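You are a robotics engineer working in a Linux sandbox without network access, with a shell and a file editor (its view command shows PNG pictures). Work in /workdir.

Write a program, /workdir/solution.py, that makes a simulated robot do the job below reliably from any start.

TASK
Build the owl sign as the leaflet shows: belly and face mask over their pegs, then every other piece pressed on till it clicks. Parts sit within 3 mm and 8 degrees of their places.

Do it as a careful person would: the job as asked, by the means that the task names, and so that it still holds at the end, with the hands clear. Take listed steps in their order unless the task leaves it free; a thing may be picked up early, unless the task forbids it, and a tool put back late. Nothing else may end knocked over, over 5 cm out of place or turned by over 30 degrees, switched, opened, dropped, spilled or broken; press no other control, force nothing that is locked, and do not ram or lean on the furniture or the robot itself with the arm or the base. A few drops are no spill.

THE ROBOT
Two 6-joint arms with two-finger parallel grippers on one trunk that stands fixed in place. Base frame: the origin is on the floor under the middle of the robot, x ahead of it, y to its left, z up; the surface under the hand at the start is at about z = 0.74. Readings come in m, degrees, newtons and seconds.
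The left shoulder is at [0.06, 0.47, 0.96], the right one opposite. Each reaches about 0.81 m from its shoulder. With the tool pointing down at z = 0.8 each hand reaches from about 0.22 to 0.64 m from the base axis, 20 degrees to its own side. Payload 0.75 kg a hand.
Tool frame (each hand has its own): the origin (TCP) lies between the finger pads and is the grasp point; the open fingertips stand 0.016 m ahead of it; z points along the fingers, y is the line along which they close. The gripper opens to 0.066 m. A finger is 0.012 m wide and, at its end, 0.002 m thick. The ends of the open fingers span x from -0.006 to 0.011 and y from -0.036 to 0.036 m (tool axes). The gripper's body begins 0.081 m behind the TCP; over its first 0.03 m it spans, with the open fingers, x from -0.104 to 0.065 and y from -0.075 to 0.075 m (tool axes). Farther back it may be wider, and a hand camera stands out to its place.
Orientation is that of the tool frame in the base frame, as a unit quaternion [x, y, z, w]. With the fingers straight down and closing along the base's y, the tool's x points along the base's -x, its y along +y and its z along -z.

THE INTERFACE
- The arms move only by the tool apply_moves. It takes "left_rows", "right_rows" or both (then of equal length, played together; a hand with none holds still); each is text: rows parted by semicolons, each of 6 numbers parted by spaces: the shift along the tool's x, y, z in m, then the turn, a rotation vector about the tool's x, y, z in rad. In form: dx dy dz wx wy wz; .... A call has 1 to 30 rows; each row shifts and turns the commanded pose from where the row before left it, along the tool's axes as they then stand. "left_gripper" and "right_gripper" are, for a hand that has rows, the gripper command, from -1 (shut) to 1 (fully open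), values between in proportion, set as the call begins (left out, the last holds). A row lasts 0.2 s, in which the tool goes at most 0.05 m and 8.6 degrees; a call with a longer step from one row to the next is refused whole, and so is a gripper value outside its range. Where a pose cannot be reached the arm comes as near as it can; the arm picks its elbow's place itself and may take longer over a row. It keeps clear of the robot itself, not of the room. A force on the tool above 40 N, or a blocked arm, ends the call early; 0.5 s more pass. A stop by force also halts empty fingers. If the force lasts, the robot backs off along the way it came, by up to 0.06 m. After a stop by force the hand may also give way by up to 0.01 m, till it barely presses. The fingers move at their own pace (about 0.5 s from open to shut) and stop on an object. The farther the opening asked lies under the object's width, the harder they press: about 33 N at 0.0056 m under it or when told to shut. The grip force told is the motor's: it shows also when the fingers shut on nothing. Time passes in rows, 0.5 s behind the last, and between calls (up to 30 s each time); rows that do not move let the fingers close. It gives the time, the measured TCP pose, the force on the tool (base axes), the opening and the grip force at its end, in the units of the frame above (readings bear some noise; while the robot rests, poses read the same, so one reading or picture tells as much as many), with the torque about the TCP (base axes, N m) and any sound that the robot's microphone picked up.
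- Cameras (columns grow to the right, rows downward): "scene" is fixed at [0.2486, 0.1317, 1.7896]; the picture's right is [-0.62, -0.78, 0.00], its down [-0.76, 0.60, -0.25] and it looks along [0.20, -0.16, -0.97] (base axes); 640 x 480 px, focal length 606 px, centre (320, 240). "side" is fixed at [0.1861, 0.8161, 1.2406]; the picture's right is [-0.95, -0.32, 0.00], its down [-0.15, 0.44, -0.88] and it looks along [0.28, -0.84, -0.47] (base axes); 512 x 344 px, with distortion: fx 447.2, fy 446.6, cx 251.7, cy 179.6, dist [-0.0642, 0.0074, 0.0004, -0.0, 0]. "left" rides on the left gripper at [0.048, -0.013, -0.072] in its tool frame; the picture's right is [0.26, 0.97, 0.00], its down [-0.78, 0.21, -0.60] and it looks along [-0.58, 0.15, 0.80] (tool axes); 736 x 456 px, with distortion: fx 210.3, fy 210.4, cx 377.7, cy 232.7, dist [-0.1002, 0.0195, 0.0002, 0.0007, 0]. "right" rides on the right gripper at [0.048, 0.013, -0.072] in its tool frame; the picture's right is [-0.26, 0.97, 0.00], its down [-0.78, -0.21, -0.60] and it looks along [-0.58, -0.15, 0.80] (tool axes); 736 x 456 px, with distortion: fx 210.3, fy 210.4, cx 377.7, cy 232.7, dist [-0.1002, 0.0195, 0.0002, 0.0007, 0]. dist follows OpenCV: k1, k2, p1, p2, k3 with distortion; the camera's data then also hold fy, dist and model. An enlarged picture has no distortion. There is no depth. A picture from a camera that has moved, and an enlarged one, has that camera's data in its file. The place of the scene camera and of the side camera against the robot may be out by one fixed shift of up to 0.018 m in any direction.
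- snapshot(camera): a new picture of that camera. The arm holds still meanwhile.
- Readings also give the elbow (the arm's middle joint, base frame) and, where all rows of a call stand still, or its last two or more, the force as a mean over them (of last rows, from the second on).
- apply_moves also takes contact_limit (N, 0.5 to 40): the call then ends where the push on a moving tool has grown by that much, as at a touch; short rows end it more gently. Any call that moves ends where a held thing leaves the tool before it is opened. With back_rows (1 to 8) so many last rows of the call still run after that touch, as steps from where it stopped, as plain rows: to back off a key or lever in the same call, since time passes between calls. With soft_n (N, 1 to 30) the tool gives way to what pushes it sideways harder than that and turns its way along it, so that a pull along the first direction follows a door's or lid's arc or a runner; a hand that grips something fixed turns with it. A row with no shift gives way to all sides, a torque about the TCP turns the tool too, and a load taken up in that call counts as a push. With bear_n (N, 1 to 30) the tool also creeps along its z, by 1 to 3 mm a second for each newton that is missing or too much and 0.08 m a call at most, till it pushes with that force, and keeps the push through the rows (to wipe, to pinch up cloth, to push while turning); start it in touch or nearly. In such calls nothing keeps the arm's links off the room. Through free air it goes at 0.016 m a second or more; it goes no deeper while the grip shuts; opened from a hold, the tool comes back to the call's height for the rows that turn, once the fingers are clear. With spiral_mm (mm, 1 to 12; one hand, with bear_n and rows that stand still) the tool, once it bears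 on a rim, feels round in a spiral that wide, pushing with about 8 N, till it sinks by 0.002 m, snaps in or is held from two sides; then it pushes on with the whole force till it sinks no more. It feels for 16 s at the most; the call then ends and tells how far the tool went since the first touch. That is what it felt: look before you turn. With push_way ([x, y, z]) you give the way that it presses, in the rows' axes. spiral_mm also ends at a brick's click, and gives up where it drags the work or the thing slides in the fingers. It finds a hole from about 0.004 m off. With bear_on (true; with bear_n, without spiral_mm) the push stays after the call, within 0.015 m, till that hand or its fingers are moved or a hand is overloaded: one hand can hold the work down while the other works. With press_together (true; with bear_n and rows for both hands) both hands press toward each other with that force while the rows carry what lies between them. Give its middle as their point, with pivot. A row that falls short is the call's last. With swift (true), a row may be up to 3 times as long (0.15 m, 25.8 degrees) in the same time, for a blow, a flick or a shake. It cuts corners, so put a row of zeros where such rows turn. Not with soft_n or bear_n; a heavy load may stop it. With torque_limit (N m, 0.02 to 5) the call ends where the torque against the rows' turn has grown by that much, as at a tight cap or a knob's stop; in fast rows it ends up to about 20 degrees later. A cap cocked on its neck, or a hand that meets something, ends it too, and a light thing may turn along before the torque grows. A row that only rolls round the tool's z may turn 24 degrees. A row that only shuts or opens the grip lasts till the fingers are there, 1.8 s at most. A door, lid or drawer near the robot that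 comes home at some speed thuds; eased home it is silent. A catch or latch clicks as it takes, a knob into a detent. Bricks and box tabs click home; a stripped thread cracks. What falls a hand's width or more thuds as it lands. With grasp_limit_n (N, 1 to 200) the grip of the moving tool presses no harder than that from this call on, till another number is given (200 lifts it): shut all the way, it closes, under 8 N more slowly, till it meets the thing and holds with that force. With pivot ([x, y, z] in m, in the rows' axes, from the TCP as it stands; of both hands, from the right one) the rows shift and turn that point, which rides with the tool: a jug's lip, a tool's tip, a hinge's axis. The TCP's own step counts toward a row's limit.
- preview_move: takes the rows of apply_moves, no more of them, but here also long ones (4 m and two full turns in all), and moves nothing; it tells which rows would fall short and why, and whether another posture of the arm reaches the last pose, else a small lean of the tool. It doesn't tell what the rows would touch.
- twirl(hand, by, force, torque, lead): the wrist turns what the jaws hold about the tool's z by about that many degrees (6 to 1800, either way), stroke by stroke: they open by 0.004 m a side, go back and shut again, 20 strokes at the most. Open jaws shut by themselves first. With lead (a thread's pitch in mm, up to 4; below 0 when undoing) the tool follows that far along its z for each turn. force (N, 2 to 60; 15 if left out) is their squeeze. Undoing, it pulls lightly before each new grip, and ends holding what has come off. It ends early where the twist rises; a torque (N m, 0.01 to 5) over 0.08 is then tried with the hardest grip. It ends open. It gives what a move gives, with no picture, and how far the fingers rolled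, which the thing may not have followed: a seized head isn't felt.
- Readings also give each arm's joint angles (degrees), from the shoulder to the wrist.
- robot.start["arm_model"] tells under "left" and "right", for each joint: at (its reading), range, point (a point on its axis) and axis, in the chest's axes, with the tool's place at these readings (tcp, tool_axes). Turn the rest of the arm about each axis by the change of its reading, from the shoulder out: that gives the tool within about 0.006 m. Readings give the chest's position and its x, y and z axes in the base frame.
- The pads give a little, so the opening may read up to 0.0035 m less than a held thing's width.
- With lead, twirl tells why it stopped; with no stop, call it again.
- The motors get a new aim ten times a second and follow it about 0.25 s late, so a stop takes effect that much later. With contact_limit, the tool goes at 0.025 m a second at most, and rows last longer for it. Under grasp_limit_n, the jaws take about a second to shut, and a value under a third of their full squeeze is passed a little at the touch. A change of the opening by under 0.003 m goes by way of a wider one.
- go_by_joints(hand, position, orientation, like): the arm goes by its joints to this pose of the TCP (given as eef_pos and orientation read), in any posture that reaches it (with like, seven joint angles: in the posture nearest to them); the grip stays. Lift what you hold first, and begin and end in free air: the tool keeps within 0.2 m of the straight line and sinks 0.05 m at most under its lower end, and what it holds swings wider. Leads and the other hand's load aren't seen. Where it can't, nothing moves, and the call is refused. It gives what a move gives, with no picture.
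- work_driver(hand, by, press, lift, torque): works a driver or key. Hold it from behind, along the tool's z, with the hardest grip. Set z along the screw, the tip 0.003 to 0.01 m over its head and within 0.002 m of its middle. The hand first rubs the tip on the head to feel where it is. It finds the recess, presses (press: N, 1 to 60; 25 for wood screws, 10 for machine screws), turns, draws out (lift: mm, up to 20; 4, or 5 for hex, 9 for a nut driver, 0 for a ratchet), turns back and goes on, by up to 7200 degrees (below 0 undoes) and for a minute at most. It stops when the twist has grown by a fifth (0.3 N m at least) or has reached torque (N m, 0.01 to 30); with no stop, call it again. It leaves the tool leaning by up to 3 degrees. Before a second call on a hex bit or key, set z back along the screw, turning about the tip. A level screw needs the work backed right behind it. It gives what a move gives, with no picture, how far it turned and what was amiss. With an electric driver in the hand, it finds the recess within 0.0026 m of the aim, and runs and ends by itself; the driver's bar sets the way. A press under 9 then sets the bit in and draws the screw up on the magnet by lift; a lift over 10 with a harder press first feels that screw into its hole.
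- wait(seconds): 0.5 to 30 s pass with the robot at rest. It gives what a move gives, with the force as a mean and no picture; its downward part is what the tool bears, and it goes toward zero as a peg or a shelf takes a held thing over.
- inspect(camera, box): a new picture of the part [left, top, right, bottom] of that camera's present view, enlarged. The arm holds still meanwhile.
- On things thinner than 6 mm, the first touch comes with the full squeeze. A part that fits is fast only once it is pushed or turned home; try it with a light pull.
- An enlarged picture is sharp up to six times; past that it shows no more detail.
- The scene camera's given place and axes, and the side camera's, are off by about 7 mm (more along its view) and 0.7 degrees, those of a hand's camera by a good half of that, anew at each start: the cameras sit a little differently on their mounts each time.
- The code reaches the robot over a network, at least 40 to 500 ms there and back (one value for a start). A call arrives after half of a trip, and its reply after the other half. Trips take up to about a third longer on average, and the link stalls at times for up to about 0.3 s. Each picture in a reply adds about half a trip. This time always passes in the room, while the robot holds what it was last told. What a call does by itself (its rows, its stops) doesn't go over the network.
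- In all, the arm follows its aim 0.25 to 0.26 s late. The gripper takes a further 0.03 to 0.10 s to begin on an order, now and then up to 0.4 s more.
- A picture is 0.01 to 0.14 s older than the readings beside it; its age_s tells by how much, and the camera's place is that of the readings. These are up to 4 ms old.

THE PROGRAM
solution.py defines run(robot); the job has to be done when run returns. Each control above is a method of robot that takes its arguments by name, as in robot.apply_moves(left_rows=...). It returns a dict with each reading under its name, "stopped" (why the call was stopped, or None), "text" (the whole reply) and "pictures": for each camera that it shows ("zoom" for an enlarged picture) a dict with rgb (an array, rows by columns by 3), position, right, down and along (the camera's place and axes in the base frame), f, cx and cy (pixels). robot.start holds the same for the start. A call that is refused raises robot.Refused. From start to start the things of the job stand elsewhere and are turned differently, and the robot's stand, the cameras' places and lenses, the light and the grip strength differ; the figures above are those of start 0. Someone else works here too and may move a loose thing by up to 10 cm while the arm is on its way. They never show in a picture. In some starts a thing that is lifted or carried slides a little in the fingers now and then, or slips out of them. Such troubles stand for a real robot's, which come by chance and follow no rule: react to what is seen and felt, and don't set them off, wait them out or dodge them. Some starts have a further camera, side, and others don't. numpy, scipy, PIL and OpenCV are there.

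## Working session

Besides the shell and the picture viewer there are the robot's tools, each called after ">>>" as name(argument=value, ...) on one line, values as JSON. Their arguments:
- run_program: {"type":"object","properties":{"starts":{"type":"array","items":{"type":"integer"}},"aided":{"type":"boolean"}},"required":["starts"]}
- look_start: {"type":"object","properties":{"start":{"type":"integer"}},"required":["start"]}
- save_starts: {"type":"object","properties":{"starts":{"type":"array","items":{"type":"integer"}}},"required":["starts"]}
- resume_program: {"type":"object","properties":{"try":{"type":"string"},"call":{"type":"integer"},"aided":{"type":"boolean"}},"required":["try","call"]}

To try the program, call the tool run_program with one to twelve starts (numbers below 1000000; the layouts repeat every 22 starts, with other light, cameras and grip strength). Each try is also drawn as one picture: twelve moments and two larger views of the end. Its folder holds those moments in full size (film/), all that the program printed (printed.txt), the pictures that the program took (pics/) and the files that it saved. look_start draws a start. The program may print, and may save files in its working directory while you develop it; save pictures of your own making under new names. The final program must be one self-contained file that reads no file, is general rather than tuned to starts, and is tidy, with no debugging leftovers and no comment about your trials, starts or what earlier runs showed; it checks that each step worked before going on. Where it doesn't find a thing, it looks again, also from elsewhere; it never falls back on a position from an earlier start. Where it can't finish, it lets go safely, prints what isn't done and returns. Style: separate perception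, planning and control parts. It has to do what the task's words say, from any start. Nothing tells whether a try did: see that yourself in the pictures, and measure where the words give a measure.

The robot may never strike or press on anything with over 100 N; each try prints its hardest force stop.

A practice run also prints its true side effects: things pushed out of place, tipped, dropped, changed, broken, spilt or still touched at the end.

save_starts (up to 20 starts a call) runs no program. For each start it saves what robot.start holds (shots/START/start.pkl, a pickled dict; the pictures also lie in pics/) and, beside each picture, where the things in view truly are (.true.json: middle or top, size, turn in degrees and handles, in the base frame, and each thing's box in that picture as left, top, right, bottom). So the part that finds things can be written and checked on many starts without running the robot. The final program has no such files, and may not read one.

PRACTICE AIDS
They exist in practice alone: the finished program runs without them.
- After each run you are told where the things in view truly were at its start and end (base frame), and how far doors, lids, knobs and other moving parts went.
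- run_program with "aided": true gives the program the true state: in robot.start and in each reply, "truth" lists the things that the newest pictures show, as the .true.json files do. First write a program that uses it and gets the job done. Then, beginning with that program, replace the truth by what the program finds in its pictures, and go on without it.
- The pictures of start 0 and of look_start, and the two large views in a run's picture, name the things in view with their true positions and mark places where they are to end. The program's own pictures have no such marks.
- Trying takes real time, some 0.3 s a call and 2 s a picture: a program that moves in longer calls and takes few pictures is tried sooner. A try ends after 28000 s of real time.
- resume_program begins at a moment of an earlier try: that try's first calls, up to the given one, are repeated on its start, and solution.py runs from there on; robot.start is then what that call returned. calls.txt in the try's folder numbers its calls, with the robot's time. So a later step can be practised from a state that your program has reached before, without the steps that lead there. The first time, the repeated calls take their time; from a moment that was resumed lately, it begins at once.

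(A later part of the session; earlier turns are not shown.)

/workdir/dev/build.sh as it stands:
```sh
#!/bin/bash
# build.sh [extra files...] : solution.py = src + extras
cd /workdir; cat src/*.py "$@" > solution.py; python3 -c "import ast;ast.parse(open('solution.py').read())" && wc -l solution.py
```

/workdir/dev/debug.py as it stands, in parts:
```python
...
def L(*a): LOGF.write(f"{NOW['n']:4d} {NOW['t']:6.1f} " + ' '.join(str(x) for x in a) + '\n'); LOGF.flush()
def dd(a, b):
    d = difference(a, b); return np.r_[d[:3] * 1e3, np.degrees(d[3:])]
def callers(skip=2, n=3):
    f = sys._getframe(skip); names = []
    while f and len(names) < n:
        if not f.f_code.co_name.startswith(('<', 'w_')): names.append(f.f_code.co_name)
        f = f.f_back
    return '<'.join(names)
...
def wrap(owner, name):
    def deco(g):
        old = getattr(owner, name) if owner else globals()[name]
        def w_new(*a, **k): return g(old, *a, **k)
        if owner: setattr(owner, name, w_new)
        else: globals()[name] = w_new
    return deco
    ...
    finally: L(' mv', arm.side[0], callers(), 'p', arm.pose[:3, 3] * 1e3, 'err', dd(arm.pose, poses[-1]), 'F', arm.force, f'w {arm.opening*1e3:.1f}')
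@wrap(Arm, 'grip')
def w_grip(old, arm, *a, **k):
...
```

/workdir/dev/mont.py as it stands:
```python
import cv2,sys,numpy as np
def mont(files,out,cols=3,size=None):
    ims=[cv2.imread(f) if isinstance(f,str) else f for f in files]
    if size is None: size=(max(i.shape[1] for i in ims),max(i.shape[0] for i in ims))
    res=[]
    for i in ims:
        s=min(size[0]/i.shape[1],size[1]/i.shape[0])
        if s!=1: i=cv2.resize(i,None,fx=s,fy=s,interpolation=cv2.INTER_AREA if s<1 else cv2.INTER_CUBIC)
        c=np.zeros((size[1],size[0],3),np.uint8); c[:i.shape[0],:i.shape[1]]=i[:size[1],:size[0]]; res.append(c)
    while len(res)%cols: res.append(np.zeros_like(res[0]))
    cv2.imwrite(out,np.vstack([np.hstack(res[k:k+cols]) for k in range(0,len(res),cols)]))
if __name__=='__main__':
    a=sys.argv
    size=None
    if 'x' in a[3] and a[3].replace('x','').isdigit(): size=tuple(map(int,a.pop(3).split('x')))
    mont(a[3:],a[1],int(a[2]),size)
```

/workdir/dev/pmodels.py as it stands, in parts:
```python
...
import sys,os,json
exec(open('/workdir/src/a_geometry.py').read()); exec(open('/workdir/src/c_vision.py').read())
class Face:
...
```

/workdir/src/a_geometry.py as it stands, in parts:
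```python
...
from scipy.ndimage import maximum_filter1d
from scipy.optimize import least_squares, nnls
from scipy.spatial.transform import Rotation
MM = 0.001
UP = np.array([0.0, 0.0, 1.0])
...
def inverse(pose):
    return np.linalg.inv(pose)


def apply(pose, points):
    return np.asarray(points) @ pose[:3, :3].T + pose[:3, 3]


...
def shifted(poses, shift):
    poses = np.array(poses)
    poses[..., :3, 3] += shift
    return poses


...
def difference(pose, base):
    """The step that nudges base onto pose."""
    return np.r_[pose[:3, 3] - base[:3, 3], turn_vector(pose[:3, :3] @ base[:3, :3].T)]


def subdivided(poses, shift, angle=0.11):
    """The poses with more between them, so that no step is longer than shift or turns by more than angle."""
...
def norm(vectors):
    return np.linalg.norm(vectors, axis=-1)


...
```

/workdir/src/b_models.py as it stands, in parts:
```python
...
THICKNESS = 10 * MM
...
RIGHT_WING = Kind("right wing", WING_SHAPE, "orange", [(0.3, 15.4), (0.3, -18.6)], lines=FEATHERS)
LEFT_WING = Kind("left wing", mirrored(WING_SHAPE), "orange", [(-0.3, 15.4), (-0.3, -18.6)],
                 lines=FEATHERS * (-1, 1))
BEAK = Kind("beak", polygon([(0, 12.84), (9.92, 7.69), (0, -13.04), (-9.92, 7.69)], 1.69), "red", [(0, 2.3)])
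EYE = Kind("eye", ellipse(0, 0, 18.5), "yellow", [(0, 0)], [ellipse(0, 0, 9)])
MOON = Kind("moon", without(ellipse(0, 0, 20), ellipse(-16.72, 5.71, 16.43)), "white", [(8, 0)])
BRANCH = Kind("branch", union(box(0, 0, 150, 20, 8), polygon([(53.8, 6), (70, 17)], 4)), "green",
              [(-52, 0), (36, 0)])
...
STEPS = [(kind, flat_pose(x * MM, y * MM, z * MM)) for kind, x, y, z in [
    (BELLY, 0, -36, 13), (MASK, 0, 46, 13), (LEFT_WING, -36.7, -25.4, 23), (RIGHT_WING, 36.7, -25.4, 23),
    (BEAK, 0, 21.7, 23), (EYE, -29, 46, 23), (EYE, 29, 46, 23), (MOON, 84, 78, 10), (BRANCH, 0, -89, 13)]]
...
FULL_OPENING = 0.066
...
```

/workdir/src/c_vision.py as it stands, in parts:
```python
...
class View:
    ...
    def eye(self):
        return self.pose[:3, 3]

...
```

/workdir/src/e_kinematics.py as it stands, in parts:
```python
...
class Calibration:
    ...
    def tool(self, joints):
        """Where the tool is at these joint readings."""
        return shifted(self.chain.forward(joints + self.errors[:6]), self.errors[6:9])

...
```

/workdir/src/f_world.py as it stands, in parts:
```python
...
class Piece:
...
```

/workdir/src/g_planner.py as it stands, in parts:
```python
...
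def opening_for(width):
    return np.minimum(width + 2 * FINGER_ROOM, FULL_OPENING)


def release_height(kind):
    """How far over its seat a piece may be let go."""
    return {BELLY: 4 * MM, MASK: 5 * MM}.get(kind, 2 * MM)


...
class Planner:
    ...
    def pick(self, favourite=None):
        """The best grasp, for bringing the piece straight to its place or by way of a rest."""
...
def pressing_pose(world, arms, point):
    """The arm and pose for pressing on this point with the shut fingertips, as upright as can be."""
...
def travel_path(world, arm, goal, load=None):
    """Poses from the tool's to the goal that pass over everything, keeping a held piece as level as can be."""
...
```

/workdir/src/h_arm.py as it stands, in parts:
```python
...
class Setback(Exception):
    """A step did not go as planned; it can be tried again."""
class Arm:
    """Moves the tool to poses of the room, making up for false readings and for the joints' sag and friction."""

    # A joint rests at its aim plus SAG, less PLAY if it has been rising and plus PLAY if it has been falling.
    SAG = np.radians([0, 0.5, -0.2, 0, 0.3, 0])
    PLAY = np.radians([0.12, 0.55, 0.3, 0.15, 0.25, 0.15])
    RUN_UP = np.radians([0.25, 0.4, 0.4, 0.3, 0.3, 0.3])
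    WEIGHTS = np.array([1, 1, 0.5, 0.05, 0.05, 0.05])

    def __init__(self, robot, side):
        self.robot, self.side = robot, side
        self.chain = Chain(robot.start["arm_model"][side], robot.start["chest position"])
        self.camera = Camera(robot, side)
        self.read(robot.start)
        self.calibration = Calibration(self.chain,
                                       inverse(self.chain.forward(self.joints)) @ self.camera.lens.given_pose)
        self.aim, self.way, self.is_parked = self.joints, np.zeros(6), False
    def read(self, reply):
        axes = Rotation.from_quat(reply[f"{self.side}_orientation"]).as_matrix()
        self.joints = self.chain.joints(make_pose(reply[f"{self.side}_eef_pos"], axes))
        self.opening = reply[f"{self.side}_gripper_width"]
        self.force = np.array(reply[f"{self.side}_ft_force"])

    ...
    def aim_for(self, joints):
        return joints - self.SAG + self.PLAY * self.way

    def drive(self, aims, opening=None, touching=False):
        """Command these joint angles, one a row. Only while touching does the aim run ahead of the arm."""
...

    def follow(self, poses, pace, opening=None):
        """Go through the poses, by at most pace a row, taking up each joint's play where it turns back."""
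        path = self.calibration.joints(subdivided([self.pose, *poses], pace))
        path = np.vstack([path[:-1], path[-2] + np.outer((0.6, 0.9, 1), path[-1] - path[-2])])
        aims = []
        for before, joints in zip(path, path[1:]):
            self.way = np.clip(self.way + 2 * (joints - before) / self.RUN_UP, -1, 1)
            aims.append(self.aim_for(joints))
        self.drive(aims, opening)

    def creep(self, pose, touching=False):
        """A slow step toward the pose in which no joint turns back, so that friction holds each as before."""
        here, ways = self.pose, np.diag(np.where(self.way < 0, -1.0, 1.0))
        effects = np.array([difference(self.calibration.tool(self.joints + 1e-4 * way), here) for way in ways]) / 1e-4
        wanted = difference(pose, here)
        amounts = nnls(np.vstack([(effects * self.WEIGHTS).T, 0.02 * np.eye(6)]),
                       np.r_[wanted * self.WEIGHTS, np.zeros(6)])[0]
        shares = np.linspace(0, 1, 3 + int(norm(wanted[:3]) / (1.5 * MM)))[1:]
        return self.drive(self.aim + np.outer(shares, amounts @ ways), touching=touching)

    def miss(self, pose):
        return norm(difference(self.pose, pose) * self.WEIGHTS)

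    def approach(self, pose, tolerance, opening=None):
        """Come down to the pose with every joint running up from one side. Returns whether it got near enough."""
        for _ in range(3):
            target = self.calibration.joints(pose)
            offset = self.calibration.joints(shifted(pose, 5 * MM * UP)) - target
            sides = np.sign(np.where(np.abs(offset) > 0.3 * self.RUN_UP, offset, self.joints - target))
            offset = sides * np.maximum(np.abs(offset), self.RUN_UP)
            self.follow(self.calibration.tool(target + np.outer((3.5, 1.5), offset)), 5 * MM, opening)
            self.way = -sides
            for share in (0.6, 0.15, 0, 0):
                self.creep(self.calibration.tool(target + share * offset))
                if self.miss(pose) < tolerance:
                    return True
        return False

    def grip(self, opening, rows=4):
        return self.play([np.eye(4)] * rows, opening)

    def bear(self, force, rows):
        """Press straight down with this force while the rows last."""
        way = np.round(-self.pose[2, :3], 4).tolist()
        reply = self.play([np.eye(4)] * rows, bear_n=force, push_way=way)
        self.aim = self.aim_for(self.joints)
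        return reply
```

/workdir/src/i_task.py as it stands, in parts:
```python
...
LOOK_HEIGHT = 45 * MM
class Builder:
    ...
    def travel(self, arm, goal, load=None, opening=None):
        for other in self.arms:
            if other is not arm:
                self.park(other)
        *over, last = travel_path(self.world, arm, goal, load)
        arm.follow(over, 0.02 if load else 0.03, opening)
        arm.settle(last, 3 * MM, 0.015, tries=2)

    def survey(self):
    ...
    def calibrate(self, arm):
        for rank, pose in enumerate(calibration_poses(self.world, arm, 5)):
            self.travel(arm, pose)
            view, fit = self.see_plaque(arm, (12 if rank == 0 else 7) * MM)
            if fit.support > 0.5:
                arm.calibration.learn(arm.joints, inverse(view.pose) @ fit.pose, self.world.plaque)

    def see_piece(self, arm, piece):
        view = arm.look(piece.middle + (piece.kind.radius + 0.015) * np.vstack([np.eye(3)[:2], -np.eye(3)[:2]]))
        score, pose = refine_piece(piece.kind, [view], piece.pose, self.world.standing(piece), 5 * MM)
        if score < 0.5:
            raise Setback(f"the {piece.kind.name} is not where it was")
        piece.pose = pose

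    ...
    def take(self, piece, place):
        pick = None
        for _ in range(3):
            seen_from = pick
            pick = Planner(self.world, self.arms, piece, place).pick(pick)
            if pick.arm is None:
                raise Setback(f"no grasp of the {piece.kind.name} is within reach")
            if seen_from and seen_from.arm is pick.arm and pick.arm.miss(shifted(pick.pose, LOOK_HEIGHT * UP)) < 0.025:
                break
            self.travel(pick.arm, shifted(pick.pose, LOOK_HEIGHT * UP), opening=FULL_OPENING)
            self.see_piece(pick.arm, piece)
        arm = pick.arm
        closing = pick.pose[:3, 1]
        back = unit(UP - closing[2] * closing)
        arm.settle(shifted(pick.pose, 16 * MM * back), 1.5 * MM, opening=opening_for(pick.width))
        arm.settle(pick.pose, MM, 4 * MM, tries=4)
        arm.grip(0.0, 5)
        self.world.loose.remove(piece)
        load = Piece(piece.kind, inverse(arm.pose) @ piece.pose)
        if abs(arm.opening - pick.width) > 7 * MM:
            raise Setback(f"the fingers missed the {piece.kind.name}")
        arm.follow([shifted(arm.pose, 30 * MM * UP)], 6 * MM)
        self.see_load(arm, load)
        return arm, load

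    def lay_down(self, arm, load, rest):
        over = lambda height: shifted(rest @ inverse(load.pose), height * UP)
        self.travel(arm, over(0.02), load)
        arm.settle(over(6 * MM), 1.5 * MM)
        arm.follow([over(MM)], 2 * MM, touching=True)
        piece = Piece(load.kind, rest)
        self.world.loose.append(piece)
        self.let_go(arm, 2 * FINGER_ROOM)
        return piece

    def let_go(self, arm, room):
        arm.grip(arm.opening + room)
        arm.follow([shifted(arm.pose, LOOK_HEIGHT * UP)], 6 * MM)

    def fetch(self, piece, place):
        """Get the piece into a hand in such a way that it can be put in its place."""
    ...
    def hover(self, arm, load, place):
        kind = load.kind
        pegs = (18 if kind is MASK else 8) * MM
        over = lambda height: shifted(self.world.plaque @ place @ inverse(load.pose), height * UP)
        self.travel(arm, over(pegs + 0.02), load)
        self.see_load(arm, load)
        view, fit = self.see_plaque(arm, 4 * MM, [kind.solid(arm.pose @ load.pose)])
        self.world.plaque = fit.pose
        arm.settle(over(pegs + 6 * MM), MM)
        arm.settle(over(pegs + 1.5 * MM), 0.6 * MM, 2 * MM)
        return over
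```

View /workdir/view/a.png

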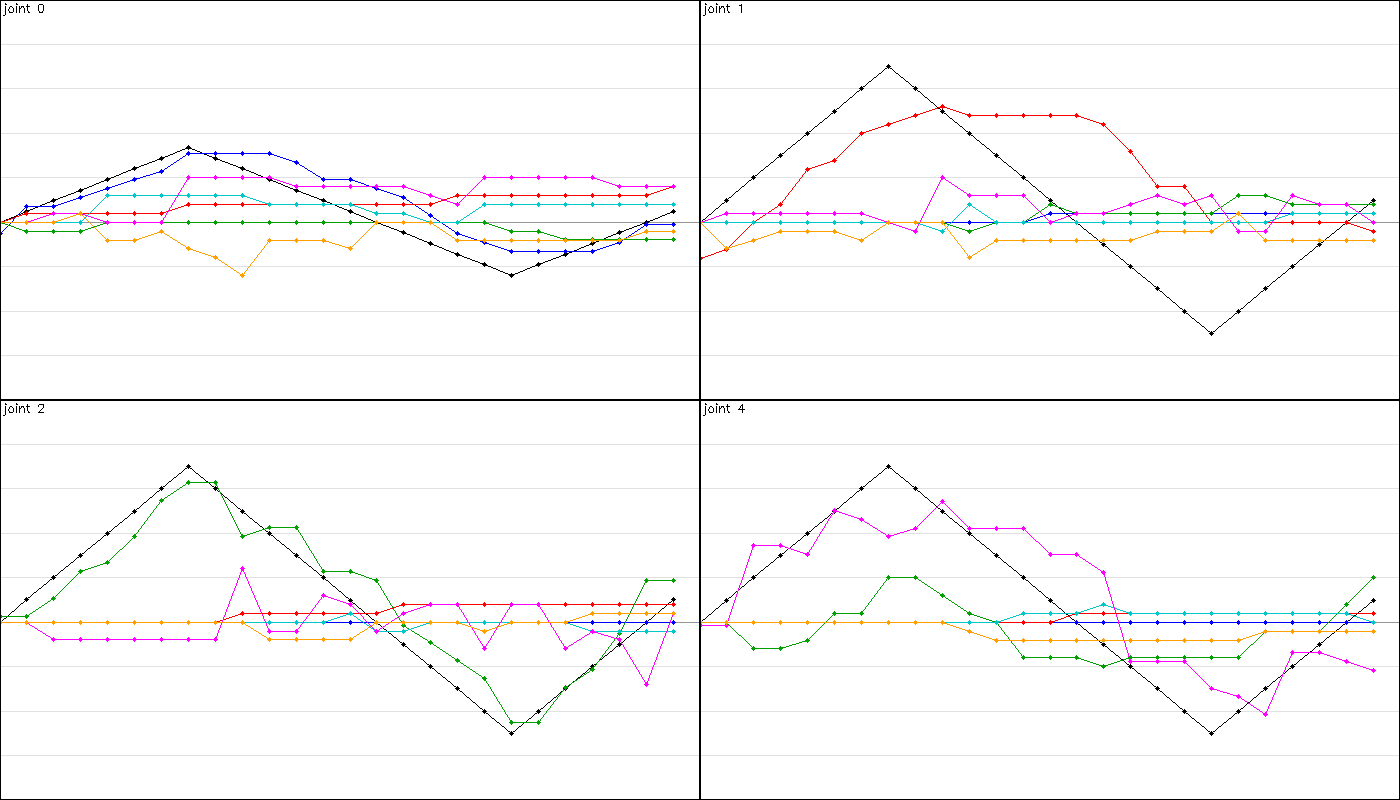

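```bash
cd /workdir
python3 - <<'E'
s=open('src/h_arm.py').read()
s=s.replace('''    PLAY = np.radians([0.12, 0.55, 0.3, 0.15, 0.25, 0.15])
    RUN_UP = np.radians([0.25, 0.4, 0.4, 0.3, 0.3, 0.3])
    WEIGHTS = np.array([1, 1, 0.5, 0.05, 0.05, 0.05])
''','''    PLAY = np.radians([0.13, 0.7, 0.2, 0.12, 0.15, 0.12])
    REVERSAL = np.radians([0.1, 0.4, 0.4, 0.3, 0.3, 0.3])
    WEIGHTS = np.array([1, 1, 0.6, 0.06, 0.06, 0.06])
''')
i=s.index('    def follow('); j=s.index('    def grip(')
s=s[:i]+'''    def follow(self, poses, pace, opening=None):
        """Go through the poses, by at most pace a row, taking up each joint's play where it turns back."""
        path = self.calibration.joints(subdivided([self.pose, *poses], pace))
        path = np.vstack([path[:-1], path[-2] + np.outer((0.6, 0.9, 1), path[-1] - path[-2])])
        aims = []
        for before, joints in zip(path, path[1:]):
            self.way = np.clip(self.way + (joints - before) / self.REVERSAL, -1, 1)
            aims.append(self.aim_for(joints))
        self.drive(aims, opening)

    def creep(self, pose, drop, touching=False):
        """A slow step down by drop at most, which takes out most of the sideways error. The shoulder never rises."""
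        here = self.pose
        effects = np.array([difference(self.calibration.tool(self.joints + probe), here) / 1e-4
                            for probe in 1e-4 * np.eye(6)])
        wanted = 0.65 * difference(pose, here)
        wanted[2] = np.clip(pose[2, 3] - here[2, 3], -drop, 0)
        move = lsq_linear(np.vstack([(effects * self.WEIGHTS).T, 0.03 * np.eye(6)]),
                          np.r_[wanted * self.WEIGHTS, np.zeros(6)], (np.where(np.arange(6) == 1, 0, -1), 1), "bvls").x
        way, self.way = self.way, np.clip(self.way + move / self.REVERSAL, -1, 1)
        shares = np.linspace(0, 1, 3 + int(-wanted[2] / (3 * MM)))[1:]
        return self.drive(self.aim + np.outer(shares, move + self.PLAY * (self.way - way)), touching=touching)

    def miss(self, pose):
        """How far the tool is to the side of the pose, counting its turn too."""
        return norm(difference(self.pose, pose) * self.WEIGHTS * (1, 1, 0, 1, 1, 1))

    def height_over(self, pose):
        return self.pose[2, 3] - pose[2, 3]

    def approach(self, pose, tolerance, opening=None):
        """Come down to just over the pose, and in line with it."""
        self.follow([shifted(pose, 14 * MM * UP), shifted(pose, 7 * MM * UP)], 8 * MM, opening)
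        for _ in range(8):
            if self.miss(pose) < tolerance and self.height_over(pose) < 4 * MM:
                return
            self.creep(pose, np.clip(self.height_over(pose) - 3 * MM, 1.5 * MM, 8 * MM))
        if self.miss(pose) > 2.5 * tolerance:
            raise Setback(f"the {self.side} arm does not settle")

    def lower(self, pose, step):
        """Step down to the pose, pressing only lightly on what is in the way. Returns the height left."""
        stalls = 0
        while self.height_over(pose) > MM and stalls < 3:
            before = self.height_over(pose)
            self.creep(pose, step, touching=True)
            stalls += 1 if before - self.height_over(pose) < 0.3 * min(step, before) else -0.5 * (stalls > 0)
        return self.height_over(pose)

'''+s[j:]
open('src/h_arm.py','w').write(s)
s=open('src/a_geometry.py').read()
s=s.replace("least_squares, nnls","least_squares, lsq_linear")
open('src/a_geometry.py','w').write(s)
s=open('src/i_task.py').read()
s=s.replace('''        *over, last = travel_path(self.world, arm, goal, load)
        arm.follow(over, 0.02 if load else 0.03, opening)
        arm.settle(last, 3 * MM, 0.015, tries=2)
''','''        arm.follow(travel_path(self.world, arm, goal, load), 0.02 if load else 0.03, opening)
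''')
s=s.replace('''        arm.settle(shifted(pick.pose, 16 * MM * back), 1.5 * MM, opening=opening_for(pick.width))
        arm.settle(pick.pose, MM, 4 * MM, tries=4)
''','''        arm.approach(shifted(pick.pose, 10 * MM * back), 1.5 * MM, opening_for(pick.width))
        arm.lower(shifted(pick.pose, 5 * MM * back), 7 * MM)
        arm.lower(pick.pose, 4 * MM)
''')
s=s.replace("pick.arm.miss(shifted(pick.pose, LOOK_HEIGHT * UP)) < 0.025","pick.arm.miss(pick.pose) < 0.02")
s=s.replace('''        self.travel(arm, over(0.02), load)
        arm.settle(over(6 * MM), 1.5 * MM)
        arm.follow([over(MM)], 2 * MM, touching=True)
''','''        self.travel(arm, over(0.02), load)
        arm.follow([over(7 * MM)], 5 * MM)
        arm.lower(over(0), 4 * MM)
''')
s=s.replace('''        arm.settle(over(pegs + 6 * MM), MM)
        arm.settle(over(pegs + 1.5 * MM), 0.6 * MM, 2 * MM)
''','''        arm.approach(over(pegs + MM), MM)
''').replace("over(pegs + 0.02), load","over(pegs + 0.025), load")
open('src/i_task.py','w').write(s)
s=open('dev/debug.py').read()
s=s.replace("@wrap(Arm, 'grip')",'''@wrap(Arm, 'creep')
def w_creep(old, arm, pose, *a, **k):
    try: return old(arm, pose, *a, **k)
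    finally: L(' cr', arm.side[0], callers(n=2), 'err', dd(arm.pose, pose), 'F', arm.force, f'w {arm.opening*1e3:.1f}')
@wrap(Arm, 'grip')''')
open('dev/debug.py','w').write(s)
E
cat > dev/exp7.py <<'E'


def run(robot):
    b = Builder(robot); b.survey()
    for arm in b.arms: b.calibrate(arm)
    for kind, place in STEPS:
        b.survey() if kind is LEFT_WING else 0
        piece = [p for p in b.world.loose if p.kind is kind][0]
        arm, load = b.fetch(piece, place)
        over = b.hover(arm, load, place)
        L('left', arm.lower(over(release_height(kind)), 2.5 * MM))
        if kind in (RIGHT_WING, EYE, BRANCH):
            for f in (4, 8, 12, 18, 25): arm.bear(f, 10)
        b.let_go(arm, 5 * MM)
        pc = Piece(kind, b.world.plaque @ place); b.see_piece(arm, pc); L('seat', dd(inverse(b.world.plaque) @ pc.pose, place))
        if kind in (LEFT_WING, BEAK, MOON):
            arm, pose = pressing_pose(b.world, b.arms, apply(b.world.plaque @ place, kind.sockets.mean(0) + THICKNESS * UP))
            b.world.done.append((kind, place))
            b.travel(arm, shifted(pose, 0.025 * UP), opening=0.0)
            arm.approach(shifted(pose, 0.005 * UP), 1.5 * MM)
            for f in (4, 8, 12, 18, 25): arm.bear(f, 10)
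            arm.follow([shifted(arm.pose, 0.04 * UP)], 5 * MM); arm.grip(FULL_OPENING); b.world.done.pop()
            b.see_piece(arm, pc); L('seat', dd(inverse(b.world.plaque) @ pc.pose, place))
        b.world.done.append((kind, place))
E
dev/build.sh dev/exp7.py dev/debug.py; grep survey runs/015_start7/out.txt | tail -1 | cut -c150-600
```

```text
1609 solution.py
t3; moon [529.8 304.5 753.5] t2; eye [ 564.8 -204.8  752.1] t1; eye [ 376.6 -334.5  752.7] t2; face mask [632.4 313.9 756.3] t1; branch [ 510.6 -317.1  754.1] t2; beak [ 440.1 -379.4  755.2] t7;
```

>>> run_program(starts=[8,4], aided=true)

```text
start 8: the program ran to its end; ended at 280 s after 131 calls; force stops 0; side effects: none; picture: runs/020_start8/film.png
truly, at the start (base frame, m): owl plaque middle [0.488, 0.025, 0.764], turned -90.0 degrees; owl belly middle [0.352, 0.198, 0.752], turned 4.0 degrees; owl face mask middle [0.633, 0.368, 0.753], turned 80.0 degrees; owl branch middle [0.566, -0.264, 0.754], turned 81.0 degrees; owl right wing middle [0.312, -0.162, 0.745], turned -16.0 degrees; owl left wing middle [0.435, 0.192, 0.754], turned -4.0 degrees; owl beak middle [0.667, 0.118, 0.745], turned 55.0 degrees; owl eye middle [0.382, -0.371, 0.745], turned -88.0 degrees; owl eye middle [0.496, -0.255, 0.754], turned -175.0 degrees; owl moon middle [0.545, 0.402, 0.745], turned 126.0 degrees; beige work board middle [0.493, 0.025, 0.744], turned -90.0 degrees
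truly, at the end (base frame, m): owl plaque middle [0.488, 0.025, 0.764], turned -90.0 degrees; owl belly middle [0.452, 0.026, 0.767], turned -90.0 degrees; owl face mask middle [0.528, 0.025, 0.767], turned -90.0 degrees; owl branch middle [0.566, -0.264, 0.754], turned 81.0 degrees; owl right wing middle [0.312, -0.162, 0.745], turned -16.0 degrees; owl left wing middle [0.462, 0.061, 0.777], turned -90.0 degrees; owl beak middle [0.667, 0.118, 0.745], turned 55.0 degrees; owl eye middle [0.382, -0.371, 0.745], turned -88.0 degrees; owl eye middle [0.496, -0.255, 0.754], turned -175.0 degrees; owl moon middle [0.545, 0.402, 0.745], turned 126.0 degrees; beige work board middle [0.493, 0.025, 0.744], turned -90.0 degrees; owl sign leaflet middle [0.814, 0.013, 0.873], turned -86.0 degrees
CRASH ~~~~~~~~~^^^^^^^^^^^^^^
  File "solution.py", line 1433, in take
    raise Setback(f"no grasp of the {piece.kind.name} is within reach")
<run_path>.Setback: no grasp of the right wing is within reach

start 4: the program ran to its end; ended at 129 s after 43 calls; force stops 0; side effects: owl belly is still touched; picture: runs/020_start4/film.png
truly, at the start (base frame, m): owl plaque middle [0.494, -0.037, 0.764], turned -2.0 degrees; owl belly middle [0.622, 0.351, 0.754], turned -7.0 degrees; owl face mask middle [0.409, 0.357, 0.754], turned 83.0 degrees; owl branch middle [0.344, -0.306, 0.749], turned 88.0 degrees; owl right wing middle [0.644, -0.254, 0.751], turned -104.0 degrees; owl left wing middle [0.348, 0.208, 0.752], turned 102.0 degrees; owl beak middle [0.291, -0.068, 0.745], turned -56.0 degrees; owl eye middle [0.532, -0.209, 0.754], turned 63.0 degrees; owl eye middle [0.545, -0.271, 0.754], turned -173.0 degrees; owl moon middle [0.565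, 0.132, 0.754], turned -151.0 degrees; beige work board middle [0.493, 0.025, 0.744], turned -90.0 degrees
truly, at the end (base frame, m): owl plaque middle [0.494, -0.037, 0.764], turned -2.0 degrees; owl belly middle [0.654, 0.342, 0.75], turned 53.0 degrees; owl face mask middle [0.409, 0.357, 0.754], turned 83.0 degrees; owl branch middle [0.344, -0.306, 0.749], turned 88.0 degrees; owl right wing middle [0.644, -0.254, 0.751], turned -104.0 degrees; owl left wing middle [0.348, 0.208, 0.752], turned 102.0 degrees; owl beak middle [0.291, -0.068, 0.745], turned -56.0 degrees; owl eye middle [0.532, -0.209, 0.754], turned 63.0 degrees; owl eye middle [0.545, -0.271, 0.754], turned -173.0 degrees; owl moon middle [0.565, 0.132, 0.754], turned -151.0 degrees; owl sign leaflet middle [0.79, 0.079, 0.873], turned -91.0 degrees; beige work board middle [0.493, 0.025, 0.744], turned -90.0 degrees
CRASH place)
                ~~~~~~~~~^^^^^^^^^^^^^^
  File "solution.py", line 1448, in take
    raise Setback(f"the fingers missed the {piece.kind.name}")
<run_path>.Setback: the fingers missed the belly
```

```bash
cd /workdir && sed -n '/pick face/,/Traceback/p' runs/020_start8/out.txt | cut -c1-230 | grep -v "travel<" | tr -s ' ' | tail -62; echo; sed -n '/pick belly/,/Traceback/p' runs/020_start4/out.txt | cut -c1-190| tr -s ' '; cd runs/020_start4; python3 ../../dev/mont.py ../../view/a.png 3 640x400 $(ls o*.jpg | tail -n +11) $(ls film/* | tail -3)
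```

```text
 70 168.2 load face mask sup 0.84 n 284 e 0.15 moved [-2.6 4.2 0.2 -0.9 -3.1 2.9] tilt 8.9 tip [-31.5 0.4 -9.2]
 73 178.8 load face mask sup 0.99 n 336 e 0.21 moved [ 0.1 0.5 -0.5 0.2 0.2 0.1] tilt 0.5 tip [-31.4 0.3 -9.1]
 74 178.8 plaque see_plaque<hover<run sup 0.99 n 568 e 0.16 moved [-0.4 1.1 -0.2 0.1 -0.1 -0.3] 0.1s
 75 181.0 mv l approach<hover<run p [540.6 82.8 799.7] err [ 0.4 -0.5 -1.4 0.1 -0.2 0.3] F [-5. 2.5 0.8] w 51.4
 76 182.0 cr l approach<hover err [ 0.3 -0.8 4.1 0.1 -0.3 -0. ] F [-1.3 0.7 1.4] w 51.4
 77 183.0 cr l approach<hover err [ 0.5 -0.2 1.8 0.1 -0.1 -0.1] F [-1.5 0.7 1.8] w 51.4
 78 184.0 cr l lower<run err [ 0.1 -0.1 13. 0.3 0.1 0. ] F [-4.5 1.9 0.8] w 51.4
 79 185.0 cr l lower<run err [ 0.1 0.3 11. 0.2 0.3 0.2] F [-2.9 1.7 1.8] w 51.4
 80 186.0 cr l lower<run err [ 0.3 0. 10.1 0.1 0.2 0.1] F [-1.8 2.1 1.3] w 51.4
 81 187.0 cr l lower<run err [-0.3 -0.2 6.1 0.3 0.3 -0. ] F [-3.3 1.9 1. ] w 51.4
 82 188.1 cr l lower<run err [ 0.1 -0.1 3.9 0.3 0.3 -0. ] F [-1.3 0.5 0.2] w 51.4
 83 189.1 cr l lower<run err [ 0.3 0. 2.6 0.2 0. -0.1] F [-0.3 -1. 0.4] w 51.4
 84 190.1 cr l lower<run err [ 0.4 -0. 1. 0.2 0. -0.1] F [ 0.9 -0.8 0. ] w 51.4
 84 190.1 left 0.000975987577130466
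 85 191.7 grip l let_go<run<run p [540.2 83. 779.8] F [-2.4 1.8 0.6] w 56.2 0.1
 86 194.3 mv l let_go<run<run p [540.7 83.8 821.5] err [ 0.4 0.8 -3.4 0.3 0.8 0.1] F [ 2.2 -2.3 -1.9] w 56.2
 87 194.3 piece face mask see_piece<run<run merit 0.96 moved [-0. 0.2 0.1 -0.1 0.5 0.9] at [538.6 41.5 772. ] tilt 0.5 0.2s
 87 194.3 seat [-0.2 -0. 0.1 -0.5 -0.1 0.9]
 88 201.1 mv l park<survey<run p [ 246.8 530.9 1020. ] err [-3.2 0.9 0. -1.1 -1.9 -0.1] F [3. 0.4 0.5] w 65.9
 92 201.1 survey plaque [492.7 41.5 758.9] -90.2 left wing [440.2 209.2 756.2] t2; right wing [ 318. -144.2 750.7] t20; eye [ 503.3 -239.9 751.6] t2; eye [ 387.3 -355.2 747.2] t0; moon [548. 418.9 751.8] t2; beak [669. 13
 92 201.1 pick left wing cost 1.6 left q [-40. 42. 85. 12. 60. 46.] tip [ 0.8 6. -4.2] lean -10 w 33.8 0.0s
 94 212.0 piece left wing see_piece<take<fetch merit 1.18 moved [-1. 0.1 2.5 -0.1 -0.4 0.2] at [438.8 209.4 758.7] tilt 2.0 0.1s
 94 212.0 pick left wing cost 0.2 left q [-40. 42. 85. 12. 59. 46.] tip [ 0.7 6. -6.6] lean -10 w 33.8 0.0s
 95 214.0 mv l approach<take<fetch p [439.5 209.5 786.7] err [ 0.6 -0.2 2.3 -0.1 -0.3 0.1] F [ 0.7 -0.3 0.9] w 43.8
 96 215.4 cr l approach<take err [-0.9 1.4 1. 0.3 0.3 -0.1] F [-2.1 1.5 0.6] w 43.8
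 97 216.4 cr l approach<take err [-1.2 1.7 -0.5 0.4 0.4 -0. ] F [-2. 2.2 1.2] w 43.8
 98 217.4 cr l approach<take err [-0. 0.6 -0.4 0.2 0.2 0.1] F [-3.2 1.9 0.8] w 43.8
 99 218.6 cr l lower<take err [ 0.3 -0.2 1.1 0.1 0.1 0. ] F [-1.2 2.2 1.5] w 43.8
 100 219.6 cr l lower<take err [ 1.6 -1.7 0.7 -0.4 -0.4 -0. ] F [0.7 0.1 0.6] w 43.8
 101 220.8 cr l lower<take err [ 1.2 -1.6 4. -0.4 -0.2 -0.2] F [ 0.8 -0.6 1.7] w 43.8
 102 222.0 cr l lower<take err [-0. -0.8 -0.9 -0. 0.1 -0.3] F [-2.4 1.8 4.6] w 43.8
 103 223.8 grip l take<fetch<run p [438.8 208.9 766.3] F [-2.4 1.2 5.1] w 32.9 30.6
 104 226.0 mv l take<fetch<run p [439.4 208.9 794.7] err [ 0.6 -0. -1.6 -0.1 -0.2 -0.4] F [ 0.1 -0.4 -2.9] w 32.9
 105 226.0 load left wing sup 0.75 n 101 e 0.18 moved [-0.6 0.2 -0.1 -0.3 1.2 0.3] tilt 1.2 tip [ 0.7 4.8 -7.8]
 107 231.4 load left wing sup 0.86 n 112 e 0.31 moved [-0.9 0.3 -0.3 0.4 0.2 -0.1] tilt 0.4 tip [ 0.6 4.9 -7.7]
 108 231.4 plaque see_plaque<hover<run sup 0.99 n 407 e 0.18 moved [-0.3 0.3 -0. -0. 0. 0. ] 0.1s
 109 233.6 mv l approach<hover<run p [467.4 77.3 806. ] err [ 1. -1. 0.6 0. -0. 0.2] F [ 0.2 -0.9 0. ] w 32.9
 110 234.8 cr l approach<hover err [ 0.3 -0.9 4. -0.1 -0.2 0.2] F [ 0. -0.7 0.6] w 32.9
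 111 235.8 cr l approach<hover err [-0.8 0.2 1.2 0. 0.1 0.2] F [-0.2 -0.1 0.4] w 32.9
 112 236.8 cr l lower<run err [-1. 0.1 6.2 0.1 0.1 0.2] F [-0.7 0.9 0.1] w 32.9
 113 237.9 cr l lower<run err [-0.7 -0.2 5.8 -0. 0.2 -0.4] F [-3.2 3.1 4.7] w 32.9
 114 238.9 cr l lower<run err [ 1. 0.1 3.3 -0. 0.2 -0.4] F [-1.3 1.1 2.7] w 32.9
 115 239.9 cr l lower<run err [ 1. 0.1 -0. 0.1 0.1 0.1] F [-0.3 -0.3 1.5] w 32.9
 115 239.9 left -2.3205747231802576e-05
 116 241.5 grip l let_go<run<run p [466.3 78.5 790. ] F [ 1.8 -1.1 0.6] w 38.2 0.0
 117 244.1 mv l let_go<run<run p [465.1 78.4 830.5] err [-1.2 -0.1 -4.6 0.6 0.6 -0.5] F [ 0. -0.7 -1.2] w 38.2
 118 244.1 piece left wing see_piece<run<run merit 0.87 moved [ 0.1 0.6 1.5 -1.6 -0.3 0.5] at [467.2 79.2 783.5] tilt 1.5 0.2s
 118 244.1 seat [-0.6 0.1 1.5 0.3 -1.6 0.5]
 122 260.3 mv l approach<run<run p [466. 83.2 812.8] err [ 1.6 0.1 3.2 -0.3 -0.2 0.1] F [0. 0.6 1.1] w 0.1
 123 261.7 cr l approach<run err [0.4 1.2 0.5 0.1 0.3 0.1] F [-1.7 1.5 0.5] w 0.1
 124 264.3 TEXT ['heard: snap'] None
 124 264.3 bear (4, 10) moved [ 1.5 -1.9 -4. -0.5 -0.5 0. ] p [466.4 82.4 799.1] F [-1.5 2.6 6.3]
 125 266.9 bear (8, 10) moved [ 0.1 -0.1 -0.1 -0. 0. -0. ] p [466.5 82.3 799. ] F [-2.9 1.8 9.9]
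 126 269.5 bear (12, 10) moved [ 1.3 -1.1 -0.1 -0.3 -0.5 0.1] p [467.8 81.3 799. ] F [-4.7 3.2 13.6]
 127 272.1 bear (18, 10) moved [ 0.3 -0.2 -0.1 -0.2 -0.1 0. ] p [468.1 81.1 798.9] F [-3. 4.4 18.5]
 128 274.7 bear (25, 10) moved [ 0.3 -0.7 -0.1 -0.2 -0.3 0. ] p [468.4 80.4 798.8] F [-7.1 6.1 23.9]
 129 277.5 mv l run<run<_run_code p [464.5 84.5 810.9] err [ -3.9 4.1 -27.9 1.5 1.9 -0.2] F [ 1.3 -0.3 -2.2] w 0.1
 130 279.3 grip l run<run<_run_code p [465.5 83.5 815.7] F [ 2.8 -2.7 -1.1] w 65.9 0.0
 131 279.3 piece left wing see_piece<run<run merit 1.06 moved [ 0.9 -1.7 -1. 1.9 -0.4 -0.3] at [468.1 77.5 782.5] tilt 0.8 0.1s
 131 279.3 seat [1.1 1. 0.5 0.7 0.4 0.2]
 131 279.3 pick right wing cost inf 0.0s
 131 279.3 Traceback (most recent call last):

 32 97.8 pick belly cost 6.6 left q [ 2. 54. 71. -49. 54. -80.] tip [ 0. 0. -1.2] lean -39 w 54.5 0.6s
 35 113.4 mv r park<travel<take p [ 250.6 -530.4 1020.8] err [ 0.6 -0.4 0.8 0.7 -1.1 0.4] F [2.1 0.1 0.3] w 66.1
 36 119.2 mv l travel<take<fetch p [625.1 367.8 795.1] err [ -5.5 3.2 -13.6 -0.1 1.7 0.2] F [-2.9 -0.3 1.7] w 66.1
 37 119.2 piece belly see_piece<take<fetch merit 1.26 moved [-4.1 -0.6 3.4 -1.4 2.6 -1.6] at [630.1 352. 757.8] tilt 0.0 0.2s
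 37 119.2 pick belly cost 5.1 left q [ 2. 53. 73. -50. 54. -76.] tip [ 0. 0. -3.4] lean -40 w 54.5 0.6s
 38 121.7 mv l approach<take<fetch p [628.9 363.5 785.1] err [ 2.4 -0.6 3.4 0.2 -0.2 0. ] F [0.7 0.1 1.2] w 66.1
 39 123.1 cr l approach<take err [-0.5 -0.8 1.8 0.1 -0.2 0. ] F [-0.6 0.1 1. ] w 66.1
 40 124.6 cr l lower<take err [-2.7 -1. -1.7 0.1 0.5 -0.2] F [-3. -0.1 0.9] w 66.1
 41 125.8 cr l lower<take err [-0.1 -0.3 1.8 0.3 0.1 0. ] F [-3.2 0.5 1.8] w 66.1
 42 126.8 cr l lower<take err [ 0.8 -0.1 -0.1 0.3 0.1 0. ] F [-4. -0.7 1.3] w 66.1
 43 128.5 TEXT ['stopped in row 5 (left hand): the held thing left the tool; the commanded pose is now the measured one'] stopped in row 5 (left hand): the held thing left the tool; the 
 43 128.5 grip l take<fetch<run p [633.6 371.5 770.6] F [-0.1 -0.7 1.1] w 0.0 24.2
 43 128.5 Traceback (most recent call last):
```

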